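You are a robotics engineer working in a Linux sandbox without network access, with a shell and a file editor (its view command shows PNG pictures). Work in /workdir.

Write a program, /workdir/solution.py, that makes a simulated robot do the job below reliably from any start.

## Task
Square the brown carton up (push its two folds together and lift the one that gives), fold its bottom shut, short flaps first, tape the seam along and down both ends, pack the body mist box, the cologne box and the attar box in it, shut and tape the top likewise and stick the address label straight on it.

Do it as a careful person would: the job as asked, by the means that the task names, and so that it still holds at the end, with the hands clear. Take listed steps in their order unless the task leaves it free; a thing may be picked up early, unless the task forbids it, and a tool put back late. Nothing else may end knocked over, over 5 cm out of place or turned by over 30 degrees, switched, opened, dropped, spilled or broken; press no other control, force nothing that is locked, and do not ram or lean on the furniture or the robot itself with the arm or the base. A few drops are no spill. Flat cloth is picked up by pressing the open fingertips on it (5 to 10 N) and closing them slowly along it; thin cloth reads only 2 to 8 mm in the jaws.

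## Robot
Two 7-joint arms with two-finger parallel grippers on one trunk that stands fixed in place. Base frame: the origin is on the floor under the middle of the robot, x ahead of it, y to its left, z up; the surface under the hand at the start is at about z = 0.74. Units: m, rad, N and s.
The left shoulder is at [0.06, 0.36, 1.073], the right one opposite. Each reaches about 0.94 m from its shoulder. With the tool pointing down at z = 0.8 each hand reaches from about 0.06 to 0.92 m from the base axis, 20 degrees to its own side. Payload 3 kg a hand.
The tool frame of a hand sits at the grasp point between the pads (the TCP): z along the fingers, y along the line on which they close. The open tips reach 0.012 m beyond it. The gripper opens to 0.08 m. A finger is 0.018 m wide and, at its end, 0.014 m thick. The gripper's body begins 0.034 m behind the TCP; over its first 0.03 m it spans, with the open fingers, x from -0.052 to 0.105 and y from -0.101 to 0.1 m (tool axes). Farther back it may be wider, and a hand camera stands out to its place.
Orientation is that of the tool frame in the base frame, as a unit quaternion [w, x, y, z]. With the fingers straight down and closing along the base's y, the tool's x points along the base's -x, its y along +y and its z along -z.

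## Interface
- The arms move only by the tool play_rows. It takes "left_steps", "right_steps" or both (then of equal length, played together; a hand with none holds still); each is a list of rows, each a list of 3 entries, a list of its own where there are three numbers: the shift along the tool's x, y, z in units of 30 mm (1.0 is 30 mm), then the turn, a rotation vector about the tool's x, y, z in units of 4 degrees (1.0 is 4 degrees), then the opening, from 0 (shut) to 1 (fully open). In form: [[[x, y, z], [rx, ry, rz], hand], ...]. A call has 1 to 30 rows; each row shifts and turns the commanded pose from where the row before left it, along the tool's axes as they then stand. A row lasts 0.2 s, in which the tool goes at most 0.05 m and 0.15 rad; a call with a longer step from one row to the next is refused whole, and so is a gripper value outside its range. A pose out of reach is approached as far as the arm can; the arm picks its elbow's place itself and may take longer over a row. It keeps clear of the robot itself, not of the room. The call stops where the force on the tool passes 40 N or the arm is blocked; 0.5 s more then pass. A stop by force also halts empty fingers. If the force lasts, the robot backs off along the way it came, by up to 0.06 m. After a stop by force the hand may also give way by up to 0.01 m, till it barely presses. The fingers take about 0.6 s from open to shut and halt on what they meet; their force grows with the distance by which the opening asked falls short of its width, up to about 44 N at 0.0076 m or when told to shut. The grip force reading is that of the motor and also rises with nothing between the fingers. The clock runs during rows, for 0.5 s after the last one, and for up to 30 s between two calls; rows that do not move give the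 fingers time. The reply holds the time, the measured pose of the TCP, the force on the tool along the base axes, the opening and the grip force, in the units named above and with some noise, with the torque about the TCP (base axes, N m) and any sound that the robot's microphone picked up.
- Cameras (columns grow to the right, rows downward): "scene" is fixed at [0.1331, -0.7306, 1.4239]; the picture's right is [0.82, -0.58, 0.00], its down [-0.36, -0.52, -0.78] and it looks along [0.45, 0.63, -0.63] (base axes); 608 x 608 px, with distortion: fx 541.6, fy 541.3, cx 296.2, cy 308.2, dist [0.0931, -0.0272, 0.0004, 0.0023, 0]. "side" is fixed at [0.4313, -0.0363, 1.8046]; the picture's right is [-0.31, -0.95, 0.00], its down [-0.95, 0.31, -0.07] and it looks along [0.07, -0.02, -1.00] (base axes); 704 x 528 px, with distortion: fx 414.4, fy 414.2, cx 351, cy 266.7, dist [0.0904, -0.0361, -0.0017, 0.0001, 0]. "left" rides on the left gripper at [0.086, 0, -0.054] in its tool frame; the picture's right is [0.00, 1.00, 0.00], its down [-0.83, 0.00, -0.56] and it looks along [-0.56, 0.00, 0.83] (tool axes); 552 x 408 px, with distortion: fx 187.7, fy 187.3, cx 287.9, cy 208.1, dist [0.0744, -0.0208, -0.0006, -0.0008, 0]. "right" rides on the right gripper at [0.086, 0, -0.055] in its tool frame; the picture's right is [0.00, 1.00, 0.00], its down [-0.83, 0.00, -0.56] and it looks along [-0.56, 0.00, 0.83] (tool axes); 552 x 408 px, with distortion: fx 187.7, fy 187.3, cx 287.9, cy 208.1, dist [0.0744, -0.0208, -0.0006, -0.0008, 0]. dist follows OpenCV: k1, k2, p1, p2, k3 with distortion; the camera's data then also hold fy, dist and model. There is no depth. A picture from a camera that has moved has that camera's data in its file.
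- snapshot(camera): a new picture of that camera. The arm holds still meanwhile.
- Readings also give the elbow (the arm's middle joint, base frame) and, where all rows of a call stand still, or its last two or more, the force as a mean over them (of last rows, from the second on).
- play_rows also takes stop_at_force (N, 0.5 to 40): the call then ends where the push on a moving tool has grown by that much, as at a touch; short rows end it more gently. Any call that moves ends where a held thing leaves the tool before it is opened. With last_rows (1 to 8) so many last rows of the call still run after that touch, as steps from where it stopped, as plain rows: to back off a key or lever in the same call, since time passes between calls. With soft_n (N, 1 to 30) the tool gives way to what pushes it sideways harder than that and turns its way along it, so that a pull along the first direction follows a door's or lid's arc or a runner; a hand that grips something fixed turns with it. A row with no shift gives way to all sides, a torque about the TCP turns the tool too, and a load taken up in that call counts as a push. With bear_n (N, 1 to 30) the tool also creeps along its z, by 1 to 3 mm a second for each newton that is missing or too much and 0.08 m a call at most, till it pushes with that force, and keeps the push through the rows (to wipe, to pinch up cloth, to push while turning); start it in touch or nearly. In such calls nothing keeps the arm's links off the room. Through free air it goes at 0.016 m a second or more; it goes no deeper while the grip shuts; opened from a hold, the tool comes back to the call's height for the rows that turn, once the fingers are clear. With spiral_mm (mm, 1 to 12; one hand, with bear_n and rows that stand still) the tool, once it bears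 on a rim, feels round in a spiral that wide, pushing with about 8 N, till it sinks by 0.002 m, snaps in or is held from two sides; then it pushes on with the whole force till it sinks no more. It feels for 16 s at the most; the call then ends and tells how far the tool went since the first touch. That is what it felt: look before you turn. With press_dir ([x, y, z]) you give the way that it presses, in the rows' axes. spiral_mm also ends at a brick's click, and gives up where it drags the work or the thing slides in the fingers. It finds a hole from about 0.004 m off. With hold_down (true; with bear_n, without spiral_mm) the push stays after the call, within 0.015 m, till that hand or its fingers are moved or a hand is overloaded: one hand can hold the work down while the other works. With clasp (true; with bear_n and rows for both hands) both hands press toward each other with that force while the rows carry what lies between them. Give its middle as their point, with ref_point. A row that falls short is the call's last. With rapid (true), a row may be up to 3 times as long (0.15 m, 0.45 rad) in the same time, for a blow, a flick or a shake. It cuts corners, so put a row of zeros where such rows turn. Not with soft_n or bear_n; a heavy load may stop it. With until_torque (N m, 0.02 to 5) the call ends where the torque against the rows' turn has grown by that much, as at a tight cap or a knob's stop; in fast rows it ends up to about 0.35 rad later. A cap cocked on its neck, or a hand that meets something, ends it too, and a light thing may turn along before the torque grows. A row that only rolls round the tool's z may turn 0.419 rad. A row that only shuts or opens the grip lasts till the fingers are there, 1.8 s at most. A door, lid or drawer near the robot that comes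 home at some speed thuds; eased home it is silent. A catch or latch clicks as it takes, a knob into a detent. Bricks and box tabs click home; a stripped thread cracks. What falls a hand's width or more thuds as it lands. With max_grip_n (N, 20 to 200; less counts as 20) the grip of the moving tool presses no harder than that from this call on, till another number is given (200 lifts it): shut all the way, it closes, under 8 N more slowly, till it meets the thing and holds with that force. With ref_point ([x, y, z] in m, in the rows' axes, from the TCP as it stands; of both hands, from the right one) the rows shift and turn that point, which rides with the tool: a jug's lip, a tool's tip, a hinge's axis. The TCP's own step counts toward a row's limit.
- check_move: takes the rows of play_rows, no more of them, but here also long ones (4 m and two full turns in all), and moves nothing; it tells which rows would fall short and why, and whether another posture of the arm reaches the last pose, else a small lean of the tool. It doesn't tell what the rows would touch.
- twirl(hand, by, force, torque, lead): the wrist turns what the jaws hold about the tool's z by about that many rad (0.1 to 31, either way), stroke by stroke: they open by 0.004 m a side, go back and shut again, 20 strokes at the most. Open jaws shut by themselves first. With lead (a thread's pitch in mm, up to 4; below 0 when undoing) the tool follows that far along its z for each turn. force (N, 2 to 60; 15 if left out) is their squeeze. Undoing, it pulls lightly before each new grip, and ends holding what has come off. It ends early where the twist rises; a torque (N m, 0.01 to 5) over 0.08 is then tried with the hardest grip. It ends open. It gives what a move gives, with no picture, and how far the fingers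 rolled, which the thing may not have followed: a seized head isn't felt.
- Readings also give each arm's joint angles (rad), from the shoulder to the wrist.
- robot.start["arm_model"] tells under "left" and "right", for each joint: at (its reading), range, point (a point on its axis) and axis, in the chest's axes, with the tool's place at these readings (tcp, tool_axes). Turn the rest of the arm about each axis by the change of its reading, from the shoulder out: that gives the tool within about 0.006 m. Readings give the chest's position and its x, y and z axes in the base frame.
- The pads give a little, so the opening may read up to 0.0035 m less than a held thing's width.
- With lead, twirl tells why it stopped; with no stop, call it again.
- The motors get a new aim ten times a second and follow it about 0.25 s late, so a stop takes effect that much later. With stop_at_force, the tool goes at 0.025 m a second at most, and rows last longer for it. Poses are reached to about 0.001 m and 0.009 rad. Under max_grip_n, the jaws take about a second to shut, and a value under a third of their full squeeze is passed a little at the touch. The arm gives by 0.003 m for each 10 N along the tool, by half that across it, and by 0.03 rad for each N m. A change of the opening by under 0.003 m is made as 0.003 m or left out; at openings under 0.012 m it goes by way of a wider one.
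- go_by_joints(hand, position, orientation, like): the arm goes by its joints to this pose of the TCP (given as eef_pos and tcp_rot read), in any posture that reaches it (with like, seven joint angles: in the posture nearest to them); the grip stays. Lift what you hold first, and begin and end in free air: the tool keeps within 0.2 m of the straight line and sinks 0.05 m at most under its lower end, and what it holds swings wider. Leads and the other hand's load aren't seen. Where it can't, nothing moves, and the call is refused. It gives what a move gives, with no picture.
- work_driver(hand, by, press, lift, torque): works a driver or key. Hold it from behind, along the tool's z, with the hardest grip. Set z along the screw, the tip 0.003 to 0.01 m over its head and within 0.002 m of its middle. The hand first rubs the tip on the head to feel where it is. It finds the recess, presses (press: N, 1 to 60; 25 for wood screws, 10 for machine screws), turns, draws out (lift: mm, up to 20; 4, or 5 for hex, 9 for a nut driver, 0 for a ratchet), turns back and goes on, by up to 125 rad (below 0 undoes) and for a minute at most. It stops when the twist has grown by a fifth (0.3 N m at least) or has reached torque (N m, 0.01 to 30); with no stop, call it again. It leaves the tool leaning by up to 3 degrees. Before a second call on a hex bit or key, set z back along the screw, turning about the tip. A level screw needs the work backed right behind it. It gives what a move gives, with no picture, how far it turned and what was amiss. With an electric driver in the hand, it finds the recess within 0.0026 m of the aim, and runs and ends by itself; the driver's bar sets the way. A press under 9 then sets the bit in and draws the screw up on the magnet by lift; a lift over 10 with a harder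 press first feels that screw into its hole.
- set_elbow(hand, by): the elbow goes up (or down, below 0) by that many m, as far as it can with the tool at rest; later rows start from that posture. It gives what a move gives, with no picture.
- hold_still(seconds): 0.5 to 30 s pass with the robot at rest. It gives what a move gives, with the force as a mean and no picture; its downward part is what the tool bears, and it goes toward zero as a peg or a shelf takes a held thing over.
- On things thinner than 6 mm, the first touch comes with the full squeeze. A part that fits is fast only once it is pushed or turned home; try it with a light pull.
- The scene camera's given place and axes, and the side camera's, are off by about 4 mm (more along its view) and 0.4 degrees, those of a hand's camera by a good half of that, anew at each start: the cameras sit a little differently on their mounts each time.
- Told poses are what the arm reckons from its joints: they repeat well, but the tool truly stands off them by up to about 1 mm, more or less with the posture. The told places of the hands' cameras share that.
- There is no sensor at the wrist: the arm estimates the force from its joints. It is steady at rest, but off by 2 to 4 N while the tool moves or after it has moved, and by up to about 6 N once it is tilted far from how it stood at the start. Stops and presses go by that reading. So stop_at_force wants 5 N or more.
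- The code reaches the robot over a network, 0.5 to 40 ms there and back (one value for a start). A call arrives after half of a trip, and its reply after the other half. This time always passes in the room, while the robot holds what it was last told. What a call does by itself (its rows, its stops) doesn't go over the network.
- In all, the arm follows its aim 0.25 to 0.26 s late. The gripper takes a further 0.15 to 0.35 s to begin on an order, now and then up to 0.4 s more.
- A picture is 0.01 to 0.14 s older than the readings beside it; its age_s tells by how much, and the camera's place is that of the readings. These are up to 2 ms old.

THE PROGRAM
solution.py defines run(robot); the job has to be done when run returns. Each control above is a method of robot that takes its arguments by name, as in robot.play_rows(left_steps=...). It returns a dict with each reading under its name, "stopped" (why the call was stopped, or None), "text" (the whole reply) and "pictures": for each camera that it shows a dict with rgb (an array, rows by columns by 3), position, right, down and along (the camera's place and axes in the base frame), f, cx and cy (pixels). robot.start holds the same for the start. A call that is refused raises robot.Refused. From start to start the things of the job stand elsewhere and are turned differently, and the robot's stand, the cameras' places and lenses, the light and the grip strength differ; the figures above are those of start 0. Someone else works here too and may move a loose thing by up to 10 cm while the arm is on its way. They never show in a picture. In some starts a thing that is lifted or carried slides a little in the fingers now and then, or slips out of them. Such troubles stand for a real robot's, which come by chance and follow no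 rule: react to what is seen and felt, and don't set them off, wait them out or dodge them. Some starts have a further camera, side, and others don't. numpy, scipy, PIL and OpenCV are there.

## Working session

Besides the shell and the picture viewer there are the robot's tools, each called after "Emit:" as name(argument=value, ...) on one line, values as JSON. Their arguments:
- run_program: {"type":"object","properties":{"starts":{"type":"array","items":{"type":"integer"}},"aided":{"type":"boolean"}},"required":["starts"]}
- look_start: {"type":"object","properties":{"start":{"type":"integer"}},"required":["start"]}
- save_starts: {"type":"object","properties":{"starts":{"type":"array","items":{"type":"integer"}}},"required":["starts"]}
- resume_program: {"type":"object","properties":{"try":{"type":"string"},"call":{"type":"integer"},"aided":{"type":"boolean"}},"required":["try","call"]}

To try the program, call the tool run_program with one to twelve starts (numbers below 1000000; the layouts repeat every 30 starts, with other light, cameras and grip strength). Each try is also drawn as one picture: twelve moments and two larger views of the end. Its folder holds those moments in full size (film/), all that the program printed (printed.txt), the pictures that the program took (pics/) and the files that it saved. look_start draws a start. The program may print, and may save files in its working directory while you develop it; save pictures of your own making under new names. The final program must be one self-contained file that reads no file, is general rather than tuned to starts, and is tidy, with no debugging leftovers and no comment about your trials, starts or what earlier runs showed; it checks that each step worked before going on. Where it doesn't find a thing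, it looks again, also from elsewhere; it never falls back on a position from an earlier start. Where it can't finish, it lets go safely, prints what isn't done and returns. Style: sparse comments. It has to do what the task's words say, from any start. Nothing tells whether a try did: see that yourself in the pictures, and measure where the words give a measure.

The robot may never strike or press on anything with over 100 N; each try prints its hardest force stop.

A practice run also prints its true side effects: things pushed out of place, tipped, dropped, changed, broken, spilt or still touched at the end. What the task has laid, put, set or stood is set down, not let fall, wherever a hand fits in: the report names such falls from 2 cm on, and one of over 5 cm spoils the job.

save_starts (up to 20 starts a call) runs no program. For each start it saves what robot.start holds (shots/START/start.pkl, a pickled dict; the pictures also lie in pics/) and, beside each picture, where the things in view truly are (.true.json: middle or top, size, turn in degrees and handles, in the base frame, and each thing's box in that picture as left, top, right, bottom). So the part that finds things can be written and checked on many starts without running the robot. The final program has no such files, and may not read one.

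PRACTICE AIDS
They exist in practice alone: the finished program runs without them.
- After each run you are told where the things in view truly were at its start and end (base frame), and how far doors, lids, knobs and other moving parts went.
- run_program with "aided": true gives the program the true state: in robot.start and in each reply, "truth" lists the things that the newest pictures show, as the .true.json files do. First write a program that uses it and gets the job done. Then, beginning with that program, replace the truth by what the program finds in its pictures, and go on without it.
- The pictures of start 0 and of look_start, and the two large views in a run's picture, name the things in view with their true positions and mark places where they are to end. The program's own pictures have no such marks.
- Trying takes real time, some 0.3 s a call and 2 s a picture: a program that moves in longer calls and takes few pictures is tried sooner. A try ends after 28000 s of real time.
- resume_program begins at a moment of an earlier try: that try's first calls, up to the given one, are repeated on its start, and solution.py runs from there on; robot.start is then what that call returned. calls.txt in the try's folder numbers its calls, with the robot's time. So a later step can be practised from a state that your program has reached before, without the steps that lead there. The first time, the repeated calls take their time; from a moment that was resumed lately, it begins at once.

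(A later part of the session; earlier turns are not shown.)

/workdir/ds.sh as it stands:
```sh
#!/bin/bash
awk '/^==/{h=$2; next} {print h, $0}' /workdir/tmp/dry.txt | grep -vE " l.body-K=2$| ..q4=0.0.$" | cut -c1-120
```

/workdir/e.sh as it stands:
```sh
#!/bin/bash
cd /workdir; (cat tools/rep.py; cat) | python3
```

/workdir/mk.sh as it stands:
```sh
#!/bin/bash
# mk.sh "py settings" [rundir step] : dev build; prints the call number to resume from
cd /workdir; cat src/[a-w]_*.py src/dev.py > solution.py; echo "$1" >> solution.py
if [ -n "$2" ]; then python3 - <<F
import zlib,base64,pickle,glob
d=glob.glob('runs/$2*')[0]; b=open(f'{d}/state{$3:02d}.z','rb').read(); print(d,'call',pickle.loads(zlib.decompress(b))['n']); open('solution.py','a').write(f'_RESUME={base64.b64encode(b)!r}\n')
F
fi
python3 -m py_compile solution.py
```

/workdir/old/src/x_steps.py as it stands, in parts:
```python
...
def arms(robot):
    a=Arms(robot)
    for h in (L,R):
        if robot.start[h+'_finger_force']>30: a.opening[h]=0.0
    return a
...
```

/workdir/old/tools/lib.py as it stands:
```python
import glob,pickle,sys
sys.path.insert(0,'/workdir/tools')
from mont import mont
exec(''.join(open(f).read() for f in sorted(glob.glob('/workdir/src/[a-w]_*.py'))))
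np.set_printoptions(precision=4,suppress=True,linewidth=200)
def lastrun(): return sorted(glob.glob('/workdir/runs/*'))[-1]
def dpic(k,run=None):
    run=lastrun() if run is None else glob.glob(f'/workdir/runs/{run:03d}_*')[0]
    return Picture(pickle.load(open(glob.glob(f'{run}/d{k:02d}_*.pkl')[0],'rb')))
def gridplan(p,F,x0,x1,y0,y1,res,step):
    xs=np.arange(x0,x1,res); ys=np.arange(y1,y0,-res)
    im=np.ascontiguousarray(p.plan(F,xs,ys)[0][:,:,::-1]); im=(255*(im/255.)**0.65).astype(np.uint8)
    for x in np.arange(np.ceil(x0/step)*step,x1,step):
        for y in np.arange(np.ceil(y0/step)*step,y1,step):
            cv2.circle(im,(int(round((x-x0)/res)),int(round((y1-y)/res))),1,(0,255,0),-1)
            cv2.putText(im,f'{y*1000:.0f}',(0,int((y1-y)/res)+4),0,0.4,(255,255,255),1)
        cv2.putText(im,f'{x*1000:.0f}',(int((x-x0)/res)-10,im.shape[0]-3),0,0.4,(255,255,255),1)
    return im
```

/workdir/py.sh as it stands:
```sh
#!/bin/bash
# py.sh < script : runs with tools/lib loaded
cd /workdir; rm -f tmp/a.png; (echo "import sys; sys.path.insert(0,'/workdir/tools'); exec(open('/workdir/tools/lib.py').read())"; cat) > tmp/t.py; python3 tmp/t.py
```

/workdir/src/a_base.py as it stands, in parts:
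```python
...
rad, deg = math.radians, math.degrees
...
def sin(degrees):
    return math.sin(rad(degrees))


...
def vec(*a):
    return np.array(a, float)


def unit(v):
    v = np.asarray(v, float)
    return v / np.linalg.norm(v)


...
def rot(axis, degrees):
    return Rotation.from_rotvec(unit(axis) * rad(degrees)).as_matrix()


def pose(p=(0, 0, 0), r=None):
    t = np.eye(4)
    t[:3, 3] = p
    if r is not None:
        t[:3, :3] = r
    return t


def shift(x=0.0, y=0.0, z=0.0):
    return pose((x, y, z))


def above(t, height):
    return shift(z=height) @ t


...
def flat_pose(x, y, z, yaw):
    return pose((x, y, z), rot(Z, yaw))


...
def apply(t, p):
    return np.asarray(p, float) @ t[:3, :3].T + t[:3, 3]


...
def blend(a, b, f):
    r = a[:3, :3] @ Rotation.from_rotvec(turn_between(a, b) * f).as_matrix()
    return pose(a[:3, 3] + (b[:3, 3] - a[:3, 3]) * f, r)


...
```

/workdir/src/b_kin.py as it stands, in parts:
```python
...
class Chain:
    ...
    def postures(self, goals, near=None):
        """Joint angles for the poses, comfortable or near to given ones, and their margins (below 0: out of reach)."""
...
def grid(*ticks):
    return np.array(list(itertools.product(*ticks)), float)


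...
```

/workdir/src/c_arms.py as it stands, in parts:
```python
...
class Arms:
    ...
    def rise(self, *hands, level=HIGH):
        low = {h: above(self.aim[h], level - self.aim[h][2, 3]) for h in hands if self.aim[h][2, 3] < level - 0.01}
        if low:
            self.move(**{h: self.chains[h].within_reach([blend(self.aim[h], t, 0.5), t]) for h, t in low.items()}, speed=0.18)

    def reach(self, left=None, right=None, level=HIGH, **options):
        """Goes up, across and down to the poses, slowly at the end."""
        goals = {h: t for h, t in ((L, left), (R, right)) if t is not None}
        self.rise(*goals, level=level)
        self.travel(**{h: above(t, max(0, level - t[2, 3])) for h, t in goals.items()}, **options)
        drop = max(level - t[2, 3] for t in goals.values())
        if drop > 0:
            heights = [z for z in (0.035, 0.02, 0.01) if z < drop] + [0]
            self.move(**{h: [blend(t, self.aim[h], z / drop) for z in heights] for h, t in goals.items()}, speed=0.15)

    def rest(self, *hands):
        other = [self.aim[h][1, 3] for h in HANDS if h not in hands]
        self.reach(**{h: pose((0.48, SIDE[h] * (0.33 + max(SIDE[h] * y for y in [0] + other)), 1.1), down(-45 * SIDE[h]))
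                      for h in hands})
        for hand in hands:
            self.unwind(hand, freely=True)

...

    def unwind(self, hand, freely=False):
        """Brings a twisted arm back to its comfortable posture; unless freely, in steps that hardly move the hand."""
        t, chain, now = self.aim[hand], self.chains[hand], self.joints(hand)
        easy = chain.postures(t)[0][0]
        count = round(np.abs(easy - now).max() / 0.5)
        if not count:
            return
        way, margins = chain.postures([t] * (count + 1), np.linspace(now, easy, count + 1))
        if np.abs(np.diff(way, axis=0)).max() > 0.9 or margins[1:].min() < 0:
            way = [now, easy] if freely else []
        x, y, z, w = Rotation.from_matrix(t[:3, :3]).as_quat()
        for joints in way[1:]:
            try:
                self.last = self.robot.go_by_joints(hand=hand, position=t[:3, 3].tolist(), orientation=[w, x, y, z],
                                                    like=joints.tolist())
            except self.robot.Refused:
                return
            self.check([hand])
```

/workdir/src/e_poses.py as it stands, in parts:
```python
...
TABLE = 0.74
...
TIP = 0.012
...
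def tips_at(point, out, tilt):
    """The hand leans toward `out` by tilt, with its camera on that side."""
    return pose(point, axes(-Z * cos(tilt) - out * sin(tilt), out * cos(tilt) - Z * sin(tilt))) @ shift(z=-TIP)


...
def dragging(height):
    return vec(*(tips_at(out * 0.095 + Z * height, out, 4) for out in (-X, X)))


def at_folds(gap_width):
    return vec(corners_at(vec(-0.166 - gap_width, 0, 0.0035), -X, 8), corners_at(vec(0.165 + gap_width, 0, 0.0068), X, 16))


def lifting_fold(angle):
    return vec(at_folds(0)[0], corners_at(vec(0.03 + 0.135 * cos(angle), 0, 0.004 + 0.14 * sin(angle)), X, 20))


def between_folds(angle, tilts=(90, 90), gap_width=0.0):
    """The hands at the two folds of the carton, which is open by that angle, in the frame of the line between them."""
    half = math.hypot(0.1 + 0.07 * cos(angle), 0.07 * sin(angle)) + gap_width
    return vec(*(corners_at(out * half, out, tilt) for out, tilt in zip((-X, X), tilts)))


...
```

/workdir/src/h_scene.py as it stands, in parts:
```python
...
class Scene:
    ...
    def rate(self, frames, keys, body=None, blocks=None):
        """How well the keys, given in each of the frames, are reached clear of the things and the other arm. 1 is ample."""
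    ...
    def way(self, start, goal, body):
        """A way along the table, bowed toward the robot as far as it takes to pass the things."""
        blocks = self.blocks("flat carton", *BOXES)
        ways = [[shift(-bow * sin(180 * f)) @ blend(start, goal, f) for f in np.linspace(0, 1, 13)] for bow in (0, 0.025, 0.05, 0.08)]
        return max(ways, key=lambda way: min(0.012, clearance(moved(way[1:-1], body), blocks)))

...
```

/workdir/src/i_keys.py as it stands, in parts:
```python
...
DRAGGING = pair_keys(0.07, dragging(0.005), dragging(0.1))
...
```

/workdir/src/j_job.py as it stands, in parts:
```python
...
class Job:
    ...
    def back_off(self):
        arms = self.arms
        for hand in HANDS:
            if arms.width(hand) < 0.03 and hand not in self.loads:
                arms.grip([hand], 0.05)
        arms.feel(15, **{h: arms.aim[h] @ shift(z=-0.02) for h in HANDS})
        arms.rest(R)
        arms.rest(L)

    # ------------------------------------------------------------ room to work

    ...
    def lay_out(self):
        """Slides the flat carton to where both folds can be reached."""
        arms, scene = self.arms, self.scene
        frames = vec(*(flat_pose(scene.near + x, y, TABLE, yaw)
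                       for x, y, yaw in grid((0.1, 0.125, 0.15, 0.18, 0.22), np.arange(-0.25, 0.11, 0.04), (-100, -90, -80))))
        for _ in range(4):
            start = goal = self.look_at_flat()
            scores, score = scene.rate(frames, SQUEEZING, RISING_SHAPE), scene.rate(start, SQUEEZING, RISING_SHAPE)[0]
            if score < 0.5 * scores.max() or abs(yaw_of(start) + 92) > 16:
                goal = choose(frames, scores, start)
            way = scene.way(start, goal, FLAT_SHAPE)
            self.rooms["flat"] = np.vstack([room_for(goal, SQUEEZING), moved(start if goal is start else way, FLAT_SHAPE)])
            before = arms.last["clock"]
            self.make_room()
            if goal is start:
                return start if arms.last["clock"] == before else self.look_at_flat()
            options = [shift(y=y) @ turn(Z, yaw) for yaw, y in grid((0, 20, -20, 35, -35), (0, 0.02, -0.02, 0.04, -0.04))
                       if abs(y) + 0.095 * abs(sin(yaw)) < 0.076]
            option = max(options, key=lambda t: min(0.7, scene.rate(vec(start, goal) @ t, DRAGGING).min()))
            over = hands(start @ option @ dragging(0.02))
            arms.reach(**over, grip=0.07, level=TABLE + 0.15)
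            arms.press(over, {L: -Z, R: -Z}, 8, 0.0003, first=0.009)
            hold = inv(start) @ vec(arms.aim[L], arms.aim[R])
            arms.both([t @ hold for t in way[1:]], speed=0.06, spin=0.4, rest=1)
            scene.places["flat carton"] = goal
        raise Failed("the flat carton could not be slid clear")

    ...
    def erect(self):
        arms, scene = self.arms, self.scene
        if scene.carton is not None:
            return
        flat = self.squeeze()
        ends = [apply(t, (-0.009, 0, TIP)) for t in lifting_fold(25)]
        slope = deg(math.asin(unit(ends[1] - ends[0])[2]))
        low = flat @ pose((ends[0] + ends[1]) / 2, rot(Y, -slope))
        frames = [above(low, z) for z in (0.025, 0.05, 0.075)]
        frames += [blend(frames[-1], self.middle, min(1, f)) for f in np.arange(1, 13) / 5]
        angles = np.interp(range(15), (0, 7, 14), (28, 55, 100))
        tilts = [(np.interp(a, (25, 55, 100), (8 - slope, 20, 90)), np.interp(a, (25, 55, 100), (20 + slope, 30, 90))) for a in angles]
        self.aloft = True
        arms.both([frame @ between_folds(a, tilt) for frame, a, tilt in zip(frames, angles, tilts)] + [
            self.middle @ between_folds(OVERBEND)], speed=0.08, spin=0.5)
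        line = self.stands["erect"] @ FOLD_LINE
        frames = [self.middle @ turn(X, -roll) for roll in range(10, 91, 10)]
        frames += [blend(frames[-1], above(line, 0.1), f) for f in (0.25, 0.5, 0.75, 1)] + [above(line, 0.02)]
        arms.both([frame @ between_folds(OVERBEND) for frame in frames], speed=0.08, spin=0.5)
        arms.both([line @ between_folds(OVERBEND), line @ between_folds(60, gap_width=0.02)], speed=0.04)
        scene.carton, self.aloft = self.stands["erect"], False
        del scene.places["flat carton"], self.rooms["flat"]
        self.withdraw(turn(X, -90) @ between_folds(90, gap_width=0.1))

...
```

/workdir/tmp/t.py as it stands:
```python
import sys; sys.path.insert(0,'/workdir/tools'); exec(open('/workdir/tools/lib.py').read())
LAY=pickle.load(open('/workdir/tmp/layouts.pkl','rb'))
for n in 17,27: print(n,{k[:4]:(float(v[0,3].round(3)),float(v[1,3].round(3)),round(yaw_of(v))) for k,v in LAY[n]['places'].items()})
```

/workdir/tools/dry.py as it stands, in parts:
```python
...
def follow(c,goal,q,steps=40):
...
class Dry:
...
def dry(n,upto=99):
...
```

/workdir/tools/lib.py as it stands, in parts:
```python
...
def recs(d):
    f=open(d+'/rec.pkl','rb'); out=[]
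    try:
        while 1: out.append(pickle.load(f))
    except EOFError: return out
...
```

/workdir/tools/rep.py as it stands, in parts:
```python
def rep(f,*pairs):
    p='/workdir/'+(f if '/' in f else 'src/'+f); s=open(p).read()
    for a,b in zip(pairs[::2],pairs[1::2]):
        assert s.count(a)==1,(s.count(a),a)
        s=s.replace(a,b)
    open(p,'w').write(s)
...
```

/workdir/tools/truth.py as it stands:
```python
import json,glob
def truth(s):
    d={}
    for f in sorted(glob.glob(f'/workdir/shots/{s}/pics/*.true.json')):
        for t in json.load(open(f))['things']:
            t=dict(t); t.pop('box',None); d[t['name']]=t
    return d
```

```bash
cd /workdir && (OMP_NUM_THREADS=1 UPTO=2 TR='lay_out' H=r EV=6 EZ=1 python3 tools/dry.py 17 | cut -c1-170 | tail -22 > tmp/d17.txt & OMP_NUM_THREADS=1 UPTO=2 TR='squeeze:|erect:' H=l EV=8 EZ=1 python3 tools/dry.py 27 | cut -c1-170 | tail -32 > tmp/d27.txt; wait; cat tmp/d17.txt tmp/d27.txt)
```

```text
1.lay_out:330<squeeze 6 r [ 0.43 -0.42  0.96] [-0.11 -0.21 -0.11  2.59  0.16  1.   -0.95] easy [-0.1 -0.2 -0.1  2.6  0.2  1.  -1. ]
1.lay_out:330<squeeze 12 r [ 0.4 -0.4  0.9] [-0.04 -0.27 -0.11  2.89  0.1   0.54 -1.34] easy [-0.1 -0.3 -0.1  2.9  0.1  0.5 -1.4]
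1.lay_out:330<squeeze 13 r [ 0.4  -0.4   0.89] [-0.02 -0.27 -0.11  2.93  0.09  0.46 -1.39] easy [-0.1 -0.3 -0.   2.9  0.1  0.5 -1.4]
1.lay_out:330<squeeze 0 r [ 0.4  -0.4   0.86] [ 0.01 -0.16 -0.12  2.93  0.14  0.35 -1.43] easy [-0.1 -0.2 -0.   2.9  0.2  0.3 -1.5]
1.lay_out:330<squeeze 5 r [ 0.4  -0.4   0.77] [-0.05  0.25  0.09  2.82  0.81  0.06 -1.96] easy [-0.1  0.3  0.1  2.8  0.8  0.1 -1.9]
1.lay_out:331<squeeze 0 r [ 0.4  -0.4   0.77] [-0.05  0.25  0.09  2.82  0.81  0.06 -1.96] easy [-0.1  0.3  0.1  2.8  0.8  0.1 -1.9]
1.lay_out:331<squeeze 0 r [ 0.4  -0.4   0.77] [-0.06  0.27  0.11  2.82  0.83  0.05 -1.98] easy [-0.1  0.3  0.1  2.8  0.8  0.  -1.9]
1.lay_out:331<squeeze 6 r [ 0.4  -0.4   0.76] [-0.12  0.31  0.16  2.8   0.87  0.02 -2.02] easy [-0.3  0.3  0.3  2.8  0.5 -0.  -1.8]
1.lay_out:331<squeeze 7 r [ 0.4  -0.4   0.76] [-0.12  0.31  0.16  2.8   0.87  0.02 -2.02] easy [-0.3  0.3  0.3  2.8  0.5 -0.  -1.8]
1.lay_out:333<squeeze 0 r [ 0.39 -0.39  0.76] [-0.12  0.31  0.2   2.81  0.91  0.   -2.01] easy [-0.3  0.3  0.3  2.9  0.4 -0.  -1.6]
1.lay_out:333<squeeze 6 r [ 0.37 -0.33  0.76] [-0.18  0.32  0.46  2.85  1.11 -0.1  -1.96] easy [-0.2  0.3  0.2  3.  -0.1 -0.1 -1. ]
1.lay_out:333<squeeze 12 r [ 0.34 -0.28  0.76] [-0.22  0.38  0.7   2.85  1.25 -0.22 -1.85] easy [ 0.1  0.3  0.2  3.  -0.  -0.2 -0.8]
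1.lay_out:333<squeeze 18 r [ 0.33 -0.23  0.76] [-0.11  0.44  0.78  2.81  1.37 -0.29 -1.73] easy [ 0.3  0.3  0.2  3.   0.1 -0.2 -0.6]
1.lay_out:333<squeeze 0 r [ 0.33 -0.22  0.76] [-0.08  0.45  0.78  2.79  1.4  -0.29 -1.72] easy [ 0.3  0.3  0.2  3.   0.1 -0.2 -0.6]
1.lay_out:333<squeeze 6 r [ 0.32 -0.16  0.76] [ 0.06  0.52  0.8   2.66  1.64 -0.36 -1.78] easy [ 0.5  0.3  0.2  2.9  0.2 -0.1 -0.4]
1.lay_out:333<squeeze 12 r [ 0.32 -0.11  0.76] [ 0.13  0.64  0.84  2.5   1.77 -0.47 -1.8 ] easy [ 0.8  0.3  0.   2.8 -0.  -0.1 -0. ]
1.lay_out:333<squeeze 17 r [ 0.32 -0.07  0.76] [ 0.18  0.72  0.86  2.38  1.83 -0.55 -1.8 ] easy [ 0.7  0.4  0.   2.7 -0.6 -0.   0.5]
== 17 near 0.23 t=156 calls=82 pics=11 jumps=8 cpu=29 b(0.45,0.04,-152)0.6 e(0.45,0.04,-144)1.0 p(0.48,0.07,-152)1.0 t(0.47,0.10,-168)0.9 t(0.44,0.07,-84)1.0
  1.lay_out:331<squeeze l.cam-feeder=8
  1.lay_out:333<squeeze l.body-feeder=0 r.q6=0.03 l.cam-feeder=6
  1.hover:236<look_at_flat r.REACH r.wrist~neck=-15 l.neck~wrist=-15
  1.squeeze:341<erect r.REACH r.q6=0.00
1.squeeze:343<erect 2 l [0.42 0.02 0.77] [ 0.4   0.47  0.29  2.44 -0.25  0.14 -0.5 ] easy [ 0.4  0.5  0.3  2.4 -0.2  0.1 -0.5]
1.squeeze:344<erect 0 l [0.42 0.02 0.77] [ 0.41  0.48  0.28  2.44 -0.25  0.14 -0.5 ] easy [ 0.4  0.5  0.3  2.4 -0.2  0.1 -0.5]
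1.squeeze:344<erect 4 l [0.42 0.02 0.75] [ 0.44  0.53  0.24  2.42 -0.27  0.1  -0.49] easy [ 0.4  0.5  0.2  2.4 -0.3  0.1 -0.5]
1.squeeze:345<erect 0 l [0.42 0.01 0.75] [ 0.44  0.53  0.24  2.41 -0.27  0.11 -0.49] easy [ 0.4  0.5  0.2  2.4 -0.3  0.1 -0.5]
1.squeeze:345<erect 5 l [0.42 0.   0.75] [ 0.46  0.54  0.24  2.39 -0.26  0.12 -0.47] easy [ 0.4  0.5  0.3  2.4 -0.3  0.1 -0.5]
1.squeeze:346<erect 0 l [0.42 0.   0.75] [ 0.46  0.54  0.24  2.39 -0.26  0.12 -0.47] easy [ 0.4  0.5  0.3  2.4 -0.3  0.1 -0.5]
1.squeeze:346<erect 3 l [0.42 0.   0.75] [ 0.46  0.54  0.24  2.39 -0.26  0.12 -0.47] easy [ 0.4  0.5  0.3  2.4 -0.3  0.1 -0.5]
1.squeeze:347<erect 0 l [0.42 0.   0.75] [ 0.46  0.54  0.24  2.39 -0.26  0.12 -0.47] easy [ 0.4  0.5  0.3  2.4 -0.3  0.1 -0.5]
1.squeeze:347<erect 8 l [0.42 0.   0.75] [ 0.46  0.54  0.24  2.39 -0.26  0.12 -0.47] easy [ 0.4  0.5  0.3  2.4 -0.3  0.1 -0.5]
1.squeeze:347<erect 9 l [0.42 0.   0.75] [ 0.46  0.54  0.24  2.39 -0.26  0.12 -0.47] easy [ 0.4  0.5  0.3  2.4 -0.3  0.1 -0.5]
1.erect:364 0 l [0.42 0.01 0.77] [ 0.42  0.51  0.28  2.41 -0.25  0.12 -0.49] easy [ 0.4  0.5  0.3  2.4 -0.2  0.1 -0.5]
1.erect:364 8 l [0.44 0.03 0.85] [-0.14  0.32  0.78  2.54 -0.07  0.17 -0.77] easy [ 0.3  0.2  0.4  2.5  0.5  0.2 -1.2]
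1.erect:364 16 l [0.48 0.09 0.93] [-0.84  0.14  1.36  2.51  0.31  0.43 -1.26] easy [ 0.3  0.   0.3  2.5  0.6  0.5 -1.4]
1.erect:364 21 l [0.51 0.13 0.97] [-1.41  0.19  1.82  2.46  0.22  0.6  -1.31] easy [ 0.2 -0.   0.2  2.4  0.5  0.7 -1.5]
1.erect:364 0 l [0.51 0.14 0.98] [-1.45  0.21  1.84  2.44  0.18  0.63 -1.3 ] easy [ 0.2 -0.1  0.2  2.4  0.5  0.7 -1.5]
1.erect:364 8 l [0.53 0.15 1.  ] [-1.38  0.61  1.66  2.46  0.3   0.55 -1.58] easy [ 0.1 -0.   0.1  2.4  1.1  0.9 -2.1]
1.erect:364 16 l [0.53 0.13 0.99] [-1.3   1.33  1.46  2.47  0.41  0.45 -1.99] easy [ 0.   0.2  0.1  2.4  1.6  1.4 -2.6]
1.erect:364 20 l [0.53 0.08 0.99] [-1.19  1.46  1.44  2.44  0.43  0.37 -2.06] easy [ 0.   0.3  0.1  2.3  1.7  1.5 -2.6]
1.erect:369 0 l [0.53 0.08 0.99] [-1.19  1.44  1.45  2.44  0.47  0.37 -2.  ] easy [ 0.   0.3  0.1  2.3  1.7  1.5 -2.5]
1.erect:369 8 l [0.52 0.08 0.99] [-1.18  1.3   1.46  2.43  0.74  0.44 -1.48] easy [ 0.   0.3  0.1  2.4  1.7  1.5 -1.8]
1.erect:369 16 l [0.52 0.08 1.  ] [-1.17  1.15  1.45  2.42  0.95  0.54 -0.91] easy [ 0.   0.2  0.1  2.4  1.7  1.5 -1.1]
1.erect:369 17 l [0.52 0.08 1.  ] [-1.16  1.14  1.45  2.41  0.97  0.55 -0.84] easy [ 0.   0.2  0.1  2.4  1.7  1.5 -1. ]
1.erect:369 0 l [0.51 0.08 1.  ] [-1.17  1.16  1.47  2.45  1.01  0.49 -0.88] easy [ 0.1  0.2  0.1  2.4  1.7  1.4 -1.1]
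1.erect:369 8 l [0.44 0.04 0.97] [-1.13  1.62  1.52  2.49  1.93 -0.01 -2.  ] easy [ 0.2  0.1  0.2  2.7  2.1  1.3 -1.3]
1.erect:369 16 l [0.41 0.03 0.88] [-1.06  1.5   1.24  2.51  1.96  0.3  -2.17] easy [ 0.2  0.4  0.3  2.7  2.2  1.4 -1.5]
1.erect:370 0 l [0.41 0.03 0.88] [-1.06  1.51  1.23  2.5   1.94  0.31 -2.17] easy [ 0.1  0.4  0.3  2.6  2.2  1.4 -1.5]
1.erect:370 8 l [0.4  0.07 0.86] [-1.21  1.52  1.18  2.6   1.73  0.27 -2.02] easy [ 0.1  0.4  0.2  2.7  2.1  1.5 -1.6]
1.erect:370 15 l [0.38 0.12 0.86] [-1.39  1.41  1.16  2.73  1.47  0.31 -1.78] easy [ 0.   0.4  0.1  2.8  2.   1.5 -1.6]
== 27 near 0.27 t=147 calls=76 pics=11 jumps=4 cpu=32 b(0.49,-0.08,-152)0.8 e(0.44,-0.05,-112)1.0 p(0.49,0.10,-144)1.0 t(0.47,0.13,-176)0.8 t(0.48,0.10,-84)1.0
  1.erect:369 l.q2=0.00
  1.withdraw:377<erect l.REACH l.q2=0.00
  1.withdraw:378<erect l.REACH l.JUMP=-349 l.q2=0.00
```

```bash
cd /workdir && ./py.sh <<'E'
import glob
for d in sorted(glob.glob('runs/04[3-9]*')+glob.glob('runs/05*')):
    try: rs=recs(d)
    except Exception as e: continue
    rs=[r[2] if isinstance(r,tuple) else r for r in rs]
    e=[r for r in rs if r['where']=='erect']
    if e: print(d[5:],' | '.join(f"{r['left_joint angles'][0]:.1f},{r['left_joint angles'][1]:.1f} {r['right_joint angles'][0]:.1f},{r['right_joint angles'][1]:.1f}" for r in e))
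E
grep -l set_elbow old/* 2>/dev/null
```

```text
043_start23 0.2,0.3 0.1,-0.2 | 0.4,0.7 0.1,0.3 | 0.4,0.7 0.1,0.3 | 0.4,0.7 0.1,0.1 | -0.5,0.0 0.3,-0.1 | -0.6,0.4 0.2,0.3 | -0.6,0.3 0.2,0.2 | -0.5,0.5 0.2,0.6 | -0.6,0.5 0.1,0.7
043_start24 0.5,0.2 -0.1,-0.2 | 0.6,0.6 -0.1,0.3 | 0.7,0.6 -0.1,0.3 | 0.7,0.6 -0.0,0.1 | -0.2,-0.0 0.2,-0.1 | -0.4,0.3 0.1,0.3 | -0.4,0.3 0.1,0.2 | -0.4,0.6 0.2,0.3 | -0.4,0.7 0.0,0.4
043_start27 0.3,0.1 0.2,0.0 | 0.3,0.1 0.2,0.0 | 0.5,0.5 0.1,0.4 | 0.5,0.5 0.2,0.4 | 0.5,0.5 0.2,0.2 | -0.7,-0.1 0.3,-0.1 | -0.7,0.4 0.3,0.3 | -0.7,0.4 0.3,0.2 | -0.5,0.6 0.2,0.5 | -0.7,0.5 0.1,0.6
043_start28 0.3,0.7 -0.2,0.1 | 0.4,1.0 -0.3,0.5 | 0.4,1.0 -0.3,0.5 | 0.4,1.0 -0.2,0.3 | -0.3,0.2 0.0,-0.1 | -0.5,0.3 0.0,0.3 | -0.5,0.3 -0.0,0.2 | -0.1,0.9 -0.2,0.4 | -0.2,0.9 -0.3,0.5
043_start29 0.4,0.4 -0.2,0.1 | 0.5,0.7 -0.2,0.4 | 0.5,0.7 -0.2,0.4 | 0.5,0.7 -0.2,0.3 | -0.4,0.0 0.0,-0.1 | -0.5,0.3 0.0,0.3 | -0.5,0.3 0.0,0.2 | -0.4,0.7 0.0,0.4 | -0.5,0.7 -0.1,0.4
043_start7 0.4,0.2 0.1,-0.1 | 0.6,0.6 -0.0,0.4 | 0.6,0.6 0.0,0.4 | 0.7,0.6 0.1,0.2 | -0.7,-0.1 0.3,-0.1 | -0.7,0.4 0.2,0.3 | -0.7,0.4 0.2,0.2 | -0.5,0.6 0.2,0.5 | -0.7,0.6 0.1,0.7
045_start23 -0.5,0.0 0.3,-0.1 | -0.5,0.4 0.2,0.3 | -0.5,0.3 0.2,0.2 | -0.5,0.5 0.2,0.6 | -0.6,0.5 0.0,0.6
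045_start7 -0.7,-0.1 0.2,-0.1 | -0.7,0.4 0.2,0.3 | -0.8,0.4 0.2,0.2 | -0.5,0.6 0.2,0.6 | -0.7,0.6 0.0,0.7
048_start0 -0.1,-0.0 0.2,-0.1 | -0.2,0.3 0.1,0.3 | -0.2,0.3 0.1,0.2 | -0.2,0.6 0.2,0.4 | -0.3,0.7 0.1,0.4
048_start1 -0.5,-0.0 0.1,-0.1 | -0.6,0.4 0.1,0.3 | -0.6,0.3 0.0,0.2 | -0.6,0.6 0.2,0.3 | -0.6,0.7 0.1,0.4
048_start14 -0.5,-0.1 0.4,-0.1 | -0.5,0.3 0.3,0.3 | -0.5,0.3 0.3,0.2 | -0.4,0.6 0.4,0.3 | -0.5,0.7 0.2,0.4
048_start19 -0.5,-0.1 0.2,-0.1 | -0.6,0.4 0.2,0.3 | -0.6,0.3 0.2,0.2 | -0.7,0.4 0.3,0.4 | -0.8,0.4 0.1,0.5
048_start2 -0.4,-0.1 0.1,-0.1 | -0.5,0.3 0.1,0.3 | -0.5,0.3 0.0,0.2 | -0.5,0.6 0.2,0.3 | -0.6,0.6 0.0,0.4
048_start24 -0.8,-0.0 0.2,-0.1 | -0.8,0.5 0.2,0.3 | -0.8,0.4 0.1,0.2 | -0.7,0.7 0.3,0.4 | -0.8,0.8 0.2,0.4
048_start28 -0.1,0.2 -0.1,-0.1 | -0.2,0.3 -0.0,0.3 | -0.2,0.3 -0.1,0.2 | 0.1,0.9 -0.3,0.5 | -0.0,0.9 -0.4,0.5
048_start3 -0.4,-0.1 0.3,-0.1 | -0.6,0.4 0.2,0.3 | -0.5,0.3 0.2,0.2 | -0.5,0.6 0.4,0.3 | -0.6,0.7 0.2,0.4
048_start5 -0.2,-0.1 0.2,-0.1 | -0.3,0.3 0.1,0.3 | -0.3,0.3 0.1,0.2 | -0.4,0.3 0.2,0.4 | -0.6,0.4 0.1,0.5
048_start7 -0.7,-0.0 0.2,-0.1 | -0.7,0.4 0.2,0.3 | -0.7,0.4 0.1,0.2 | -0.7,0.6 0.3,0.3 | -0.7,0.7 0.2,0.4
048_start9 -0.0,0.1 -0.0,-0.1 | -0.1,0.3 -0.0,0.3 | -0.2,0.2 -0.0,0.2 | 0.1,0.8 -0.2,0.4 | -0.0,0.9 -0.3,0.5
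052_start1 -1.0,0.1 0.1,-0.1 | -1.2,1.5 0.1,0.3 | -1.2,1.2 0.0,0.2 | -1.2,1.2 0.2,0.3 | -1.2,1.1 0.1,0.4
052_start5 -0.3,-0.1 0.4,-0.1 | -0.4,0.3 0.3,0.3 | -0.4,0.3 0.3,0.2 | -0.5,0.4 0.4,0.4 | -0.6,0.5 0.3,0.4
052_start7 -0.6,-0.1 0.2,-0.1 | -0.6,0.4 0.1,0.3 | -0.7,0.3 0.1,0.2 | -0.6,0.7 0.3,0.4 | -0.7,0.7 0.1,0.4
052_start9 -0.4,0.1 0.0,-0.1 | -0.4,0.3 -0.0,0.3 | -0.5,0.3 -0.0,0.2 | -0.2,0.8 -0.2,0.4 | -0.3,0.8 -0.3,0.5
```

```bash
cd /workdir && cat > tools/wind.py <<'E'
exec(open('/workdir/tools/dry.py').read().split("if __name__")[0])
d=Dry(27); middle=flat_pose(0.53,0,TABLE+0.26,-90)
def path(flat,mid,ang,middle=middle):
    ends = [apply(t, (-0.009, 0, TIP)) for t in lifting_fold(25)]
    slope = deg(math.asin(unit(ends[1] - ends[0])[2]))
    low = flat @ pose((ends[0] + ends[1]) / 2, rot(Y, -slope))
    frames = [above(low, z) for z in (0.025, 0.05, 0.075)]
    n=ang[0][-1]+1
    frames += [blend(frames[-1], middle, min(1, f)) for f in np.arange(1, n-2) / 5]
    angles = np.interp(range(n), *ang)
    tilts = [(np.interp(a, (25, 55, 100), (8 - slope, mid, 90)), np.interp(a, (25, 55, 100), (20 + slope, 30, 90))) for a in angles]
    return [above(flat@at_folds(.014),z) for z in (.15,.1,.05,0)]+[flat@lifting_fold(25)]+[frame @ between_folds(a, tilt) for frame, a, tilt in zip(frames, angles, tilts)]+[middle@between_folds(134)]
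def go(P,k,pert):
    c=d.ch[HANDS[k]]; q,m=c.postures(P[0][k]); q=q[0]+pert*vec(1,0,-1,0,0,0,0); q=follow(c,P[0][k],q)
    for a,b in zip(P,P[1:]):
        for f in (.33,.66,1):
            if q is None: return None
            q=follow(c,blend(a[k],b[k],f),q)
    return q
for name,a in dict(now=(20,((0,7,14),(28,55,100))),late=(20,((0,7,10,17),(28,38,55,100))),t10=(10,((0,7,14),(28,55,100))),y=(20,((0,7,14),(28,55,100)),shift(y=-0.05)@middle),x=(20,((0,7,14),(28,55,100)),shift(-0.03)@middle)).items():
    out=[]
    for x,y,yaw in grid((.35,.42,.5),(-.22,-.1,.02),(-105,-78)):
        P=path(flat_pose(x,y,TABLE,yaw),*a)
        for k in 0,1:
            qs=[go(P,k,p) for p in (-.2,.2)]
            out.append(max(abs(q[1]) if q is not None else 9 for q in qs))
    print(name,'L',*[f'{v:.1f}' for v in out[::2]],'R',*[f'{v:.1f}' for v in out[1::2]])
E
OMP_NUM_THREADS=1 python3 tools/wind.py
```

```text
now L 0.4 1.7 0.4 1.7 0.3 0.4 0.4 1.6 0.3 1.6 0.3 0.4 0.3 0.5 0.3 0.5 0.3 0.4 R 9.0 0.3 9.0 0.3 0.3 0.3 0.3 0.3 0.3 0.3 0.3 0.3 0.3 0.3 0.3 0.3 0.3 0.3
late L 0.3 0.4 0.3 1.6 0.3 0.3 0.3 0.3 0.3 0.4 0.3 0.3 0.3 0.3 0.3 0.3 0.3 0.3 R 9.0 0.3 9.0 0.3 0.3 0.3 0.3 0.3 0.3 0.3 0.3 0.3 0.3 0.3 0.3 0.3 0.3 0.3
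t10 L 0.3 0.4 0.3 1.6 0.3 0.3 0.3 0.3 0.3 0.4 0.3 0.3 0.3 0.3 0.3 0.3 0.3 0.3 R 9.0 0.3 9.0 0.3 0.3 0.3 0.3 0.3 0.3 0.3 0.3 0.3 0.3 0.3 0.3 0.3 0.3 0.3
y L 0.5 1.7 0.5 1.7 0.4 0.4 0.4 1.6 0.4 1.6 0.4 0.5 0.4 0.6 0.4 0.5 0.3 0.4 R 9.0 0.3 9.0 0.3 0.3 0.3 0.3 0.3 0.3 0.3 0.3 0.3 0.3 0.3 0.3 0.3 0.3 0.3
x L 0.3 1.7 0.3 1.7 0.2 0.3 0.3 1.6 0.2 1.6 0.2 0.3 0.2 0.3 0.2 0.3 0.2 0.3 R 9.0 0.2 9.0 0.2 0.2 0.2 0.2 0.2 0.2 0.2 0.2 0.2 0.2 0.2 0.2 0.2 0.2 0.2
```

```bash
cd /workdir && ./e.sh <<'E'
rep('j_job.py',"for f in np.arange(1, 13) / 5]","for f in np.arange(1, 16) / 5]","np.interp(range(15), (0, 7, 14), (28, 55, 100))","np.interp(range(18), (0, 7, 10, 17), (28, 38, 55, 100))")
rep('e_poses.py',"tips_at(out * 0.095 + Z * height, out, 4)","tips_at(out * 0.115 + Z * height, out, 0)")
rep('j_job.py',"abs(y) + 0.095 * abs(sin(yaw))","abs(y) + 0.115 * abs(sin(yaw))")
E
OMP_NUM_THREADS=1 UPTO=2 TR='lay_out:33[13]' H=r EV=8 EZ=1 python3 tools/dry.py 17 | cut -c1-170 | tail -14 > tmp/d17.txt & OMP_NUM_THREADS=1 UPTO=2 python3 tools/dry.py 27 | cut -c1-170 ; wait; cat tmp/d17.txt
```

```text
== 27 near 0.27 t=147 calls=75 pics=11 jumps=3 cpu=26 b(0.49,-0.08,-152)0.8 e(0.44,-0.05,-112)1.0 p(0.49,0.10,-144)1.0 t(0.47,0.13,-176)0.8 t(0.48,0.10,-84)1.0
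1.lay_out:331<squeeze 0 r [ 0.49 -0.4   0.77] [-0.05  0.38 -0.04  2.57  0.07  0.2  -2.3 ] easy [-0.   0.4 -0.1  2.6  0.1  0.2 -2.3]
1.lay_out:331<squeeze 7 r [ 0.49 -0.4   0.76] [-0.05  0.4  -0.03  2.56  0.07  0.18 -2.3 ] easy [-0.   0.4 -0.1  2.6  0.1  0.2 -2.3]
1.lay_out:333<squeeze 0 r [ 0.49 -0.4   0.76] [-0.04  0.4  -0.03  2.58  0.08  0.17 -2.27] easy [-0.   0.4 -0.   2.6  0.1  0.2 -2.3]
1.lay_out:333<squeeze 8 r [ 0.45 -0.33  0.76] [ 0.13  0.35 -0.04  2.69  0.13  0.1  -2.08] easy [ 0.1  0.4 -0.   2.7  0.   0.1 -2. ]
1.lay_out:333<squeeze 16 r [ 0.43 -0.27  0.76] [ 0.32  0.33 -0.04  2.74  0.19  0.07 -1.86] easy [ 0.2  0.3  0.   2.7 -0.1  0.1 -1.6]
1.lay_out:333<squeeze 18 r [ 0.42 -0.26  0.76] [ 0.37  0.33 -0.05  2.74  0.21  0.07 -1.81] easy [ 0.2  0.3  0.   2.7 -0.2  0.1 -1.5]
1.lay_out:333<squeeze 0 r [ 0.42 -0.25  0.76] [ 0.4   0.33 -0.05  2.74  0.21  0.07 -1.78] easy [ 0.2  0.3  0.   2.7 -0.2  0.1 -1.5]
1.lay_out:333<squeeze 8 r [ 0.41 -0.18  0.76] [ 0.6   0.35 -0.08  2.7   0.26  0.1  -1.56] easy [ 0.3  0.4  0.1  2.7 -0.4  0.1 -1.1]
1.lay_out:333<squeeze 16 r [ 0.41 -0.12  0.76] [ 0.79  0.39 -0.12  2.6   0.29  0.16 -1.35] easy [ 0.3  0.4  0.2  2.6 -0.4  0.2 -0.8]
1.lay_out:333<squeeze 17 r [ 0.41 -0.12  0.76] [ 0.79  0.39 -0.12  2.6   0.29  0.16 -1.35] easy [ 0.3  0.4  0.2  2.6 -0.4  0.2 -0.8]
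== 17 near 0.23 t=146 calls=78 pics=11 jumps=5 cpu=28 b(0.45,0.04,-152)0.6 e(0.45,0.04,-144)1.0 p(0.48,0.07,-152)1.0 t(0.47,0.10,-168)0.9 t(0.44,0.07,-84)1.0
  1.lay_out:330<squeeze ARMS=6
  1.lay_out:331<squeeze ARMS=6
  1.lay_out:333<squeeze ARMS=7
```

```bash
cd /workdir && ./e.sh <<'E'
rep('j_job.py',"scene.rate(vec(start, goal) @ t, DRAGGING)","scene.rate(way[::4] @ t, DRAGGING)",
"""        arms.rest(R)
        arms.rest(L)

    # ---""","""        for hand in R, L:
            try:
                arms.rest(hand)
            except Failed:
                arms.unwind(hand, freely=arms.aim[hand][2, 3] > TABLE + 0.1)
                raise

    # ---""")
E
(OMP_NUM_THREADS=1 timeout 3000 python3 tools/dry.py > tmp/dry.txt 2>&1; echo finished)
```

```text
Still running in the background as job /tmp/bash_jobs.1000/1f8bb154cad6 (pid 11732).
```

```bash
cd /workdir && grep -c '^==' tmp/dry.txt; ./ds.sh | grep -v '^26 ' | grep -vE 'JUMP=-[2-7].$' | head -60
```

```text
30
5   3.fold_long:445<shut ARMS=3
5   3.tape:466<shut r.fore~fore=-52 ARMS=-44
5   3.hop<roll_tape:481 r.fore~fore=-46 ARMS=-40
5   3._rpress<<genexpr> r.fore~fore=-40 ARMS=-35 r.GUN-own=-2
5   3._rpress<roll r.fore~fore=-40 ARMS=-36 r.GUN-own=-4
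5   3.hop<roll_tape:484 r.fore~fore=-24 ARMS=-15
5   3.roll_tape:487<tape ARMS=-0
5   3.hop<roll_tape:491 r.GUN-own=-1
5   3._rpress<cut r.GUN-own=-1
5   3.leave<tape:472 r.GUN-own=2
12   1.squeeze:349<erect r.cam-tape=8
17   1.lay_out:334<squeeze ARMS=6
17   1.lay_out:335<squeeze ARMS=6
17   1.lay_out:337<squeeze ARMS=7
19   3.fold_long:445<shut ARMS=7
27   4.turn_over:513 l.cam-feeder=8
```

```bash
cd /workdir && OMP_NUM_THREADS=1 UPTO=4 TR='3.(take|tape:)' H=r EV=9 EZ=1 python3 tools/dry.py 5 | cut -c1-170 | grep -v '^  ' | tail -22
```

```text
3.take:260<tape 2 r [ 0.47 -0.45  0.82] [-0.33  0.18  0.09  2.66 -0.06  0.3  -0.25] easy [-0.1  0.2 -0.1  2.7  0.1  0.3 -0.4]
3.take:263<tape 0 r [ 0.47 -0.45  0.81] [-0.33  0.21  0.09  2.65 -0.07  0.28 -0.25] easy [-0.1  0.2 -0.1  2.7  0.1  0.3 -0.4]
3.take:263<tape 2 r [ 0.47 -0.45  0.8 ] [-0.32  0.23  0.08  2.65 -0.07  0.26 -0.24] easy [-0.1  0.2 -0.1  2.7  0.1  0.3 -0.4]
3.take:264<tape 0 r [ 0.47 -0.45  0.8 ] [-0.32  0.25  0.08  2.65 -0.08  0.25 -0.24] easy [-0.1  0.3 -0.1  2.6  0.1  0.2 -0.4]
3.take:264<tape 7 r [ 0.47 -0.45  0.77] [-0.3   0.35  0.05  2.62 -0.11  0.17 -0.22] easy [-0.1  0.4 -0.1  2.6  0.2  0.2 -0.5]
3.take:265<tape 0 r [ 0.47 -0.45  0.77] [-0.3   0.35  0.05  2.62 -0.11  0.17 -0.22] easy [-0.1  0.4 -0.1  2.6  0.2  0.2 -0.5]
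3.take:265<tape 5 r [ 0.47 -0.45  0.77] [-0.3   0.35  0.05  2.62 -0.11  0.17 -0.22] easy [-0.1  0.4 -0.1  2.6  0.2  0.2 -0.5]
3.take:269<tape 0 r [ 0.47 -0.46  0.77] [-0.46  0.35  0.2   2.62  0.    0.2  -0.32] easy [-0.1  0.3 -0.1  2.6  0.4  0.2 -0.6]
3.take:269<tape 9 r [ 0.46 -0.47  0.8 ] [-1.26  0.47  0.74  2.5   0.65  0.65 -0.92] easy [-0.3  0.4 -0.2  2.4  1.1  0.9 -1.2]
3.take:269<tape 11 r [ 0.46 -0.48  0.81] [-1.34  0.47  0.77  2.49  0.71  0.75 -0.97] easy [-0.3  0.4 -0.2  2.4  1.1  1.  -1.2]
3.tape:466<shut 0 r [ 0.46 -0.48  0.84] [-1.39  0.36  0.82  2.5   0.75  0.84 -0.95] easy [-0.3  0.3 -0.2  2.5  1.   1.1 -1.1]
3.tape:466<shut 9 r [ 0.46 -0.48  1.15] [-1.48 -0.44  0.72  2.27  0.94  1.78 -0.72] easy [-0.2 -0.3 -0.3  2.3  0.7  1.5 -0.5]
3.tape:466<shut 0 r [ 0.46 -0.44  1.15] [-1.45 -0.48  0.76  2.27  0.93  1.83 -0.59] easy [-0.2 -0.4 -0.3  2.3  0.7  1.5 -0.3]
3.tape:466<shut 9 r [ 0.46 -0.09  1.15] [-1.77 -0.35  1.84  1.9   1.11  2.16  0.7 ] easy [0.1 0.1 0.1 1.9 0.9 1.9 0.8]
3.tape:466<shut 13 r [0.46 0.06 1.15] [-2.05 -0.68  2.25  1.56  1.62  2.43  1.28] easy [0.2 0.5 0.4 1.6 1.1 2.  1.4]
3.tape:466<shut 0 r [0.46 0.06 1.12] [-2.05 -0.73  2.25  1.57  1.61  2.43  1.22] easy [0.2 0.6 0.4 1.6 1.1 2.  1.3]
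3.tape:466<shut 5 r [0.46 0.06 1.02] [-2.08 -0.88  2.29  1.57  1.59  2.41  1.06] easy [0.2 0.7 0.3 1.6 1.  1.9 1.2]
3.tape:473<shut 0 r [ 0.22 -0.35  1.05] [-2.08  0.46  1.72  2.61  0.19  2.08 -0.14] easy [-0.2 -0.1 -0.2  2.6  0.3  2.2 -0.5]
3.tape:473<shut 4 r [ 0.22 -0.35  1.13] [-2.31  0.6   2.    2.57  0.32  2.25  0.06] easy [-0.1 -0.2 -0.2  2.5  0.3  2.4 -0.4]
3.tape:474<shut 0 r [ 0.23 -0.33  1.13] [-2.28  0.56  2.04  2.55  0.39  2.23  0.12] easy [-0.1 -0.2 -0.2  2.5  0.4  2.4 -0.3]
3.tape:474<shut 8 r [ 0.34 -0.15  1.21] [-2.06  0.16  2.22  2.21  0.93  2.24  0.59] easy [ 0.1 -0.1  0.   2.2  1.   2.3  0.5]
== 5 near 0.23 t=349 calls=169 pics=24 jumps=9 cpu=31 b(0.34,-0.14,-120)0.4 e(0.38,0.07,-120)1.0 p(0.48,0.19,-152)0.8 t(0.43,0.22,-176)0.7 t(0.42,0.04,-76)1.0
```

```bash
cd /workdir && ./e.sh <<'E'
rep('c_arms.py',"""        self.rise(*goals, level=level)
""","""        self.rise(*goals, level=level)
        for hand in goals:
            self.unwind(hand, beyond=0.7)
""","def unwind(self, hand, freely=False):","def unwind(self, hand, beyond=0.25, freely=False):",
"""        count = round(np.abs(easy - now).max() / 0.5)
        if not count:
            return
""","""        twist = np.abs(easy - now).max()
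        if twist <= beyond:
            return
        count = round(twist / 0.5)
""")
E
OMP_NUM_THREADS=1 python3 tools/dry.py 5 7 9 17 | cut -c1-150; ./mk.sh "_FAILS=3; _PEEK=(1,3,4,8,10,11)"; ls runs | sed 's/.*_start//' | sort -n | uniq -c | awk '{printf "%s ",$2}'
```

```text
== 5 near 0.23 t=835 calls=409 pics=59 jumps=26 cpu=49 b(0.34,-0.14,-120)0.4 e(0.38,0.07,-120)1.0 p(0.48,0.19,-152)0.8 t(0.43,0.22,-176)0.7 t(0.42,0.0
  3.fold_long:445<shut ARMS=3
  3.shut:425 l.body-K=2
  10.shut:425 l.body-K=2
== 7 near 0.23 t=831 calls=407 pics=59 jumps=25 cpu=43 b(0.45,0.04,-152)0.6 e(0.45,0.04,-144)1.0 p(0.48,0.07,-152)1.0 t(0.47,0.10,-168)0.9 t(0.44,0.07
  3.shut:425 l.body-K=2
  10.shut:425 l.body-K=2
== 9 near 0.37 t=805 calls=399 pics=59 jumps=17 cpu=44 b(0.51,-0.08,-160)0.7 e(0.52,-0.08,-144)1.0 p(0.54,0.07,-152)1.0 t(0.54,0.07,-184)1.0 t(0.55,0.
  3.shut:425 l.body-K=2
  10.shut:425 l.body-K=2
== 17 near 0.23 t=825 calls=407 pics=59 jumps=25 cpu=47 b(0.45,0.04,-152)0.6 e(0.45,0.04,-144)1.0 p(0.48,0.07,-152)1.0 t(0.47,0.10,-168)0.9 t(0.44,0.0
  1.lay_out:334<squeeze ARMS=6
  1.lay_out:335<squeeze ARMS=6
  1.lay_out:337<squeeze ARMS=7
  3.shut:425 l.body-K=2
  10.shut:425 l.body-K=2
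0 1 2 3 4 5 6 7 8 9 10 11 12 13 14 15 16 17 18 19 20 21 22 23 24 25 26 27 28 29 
```

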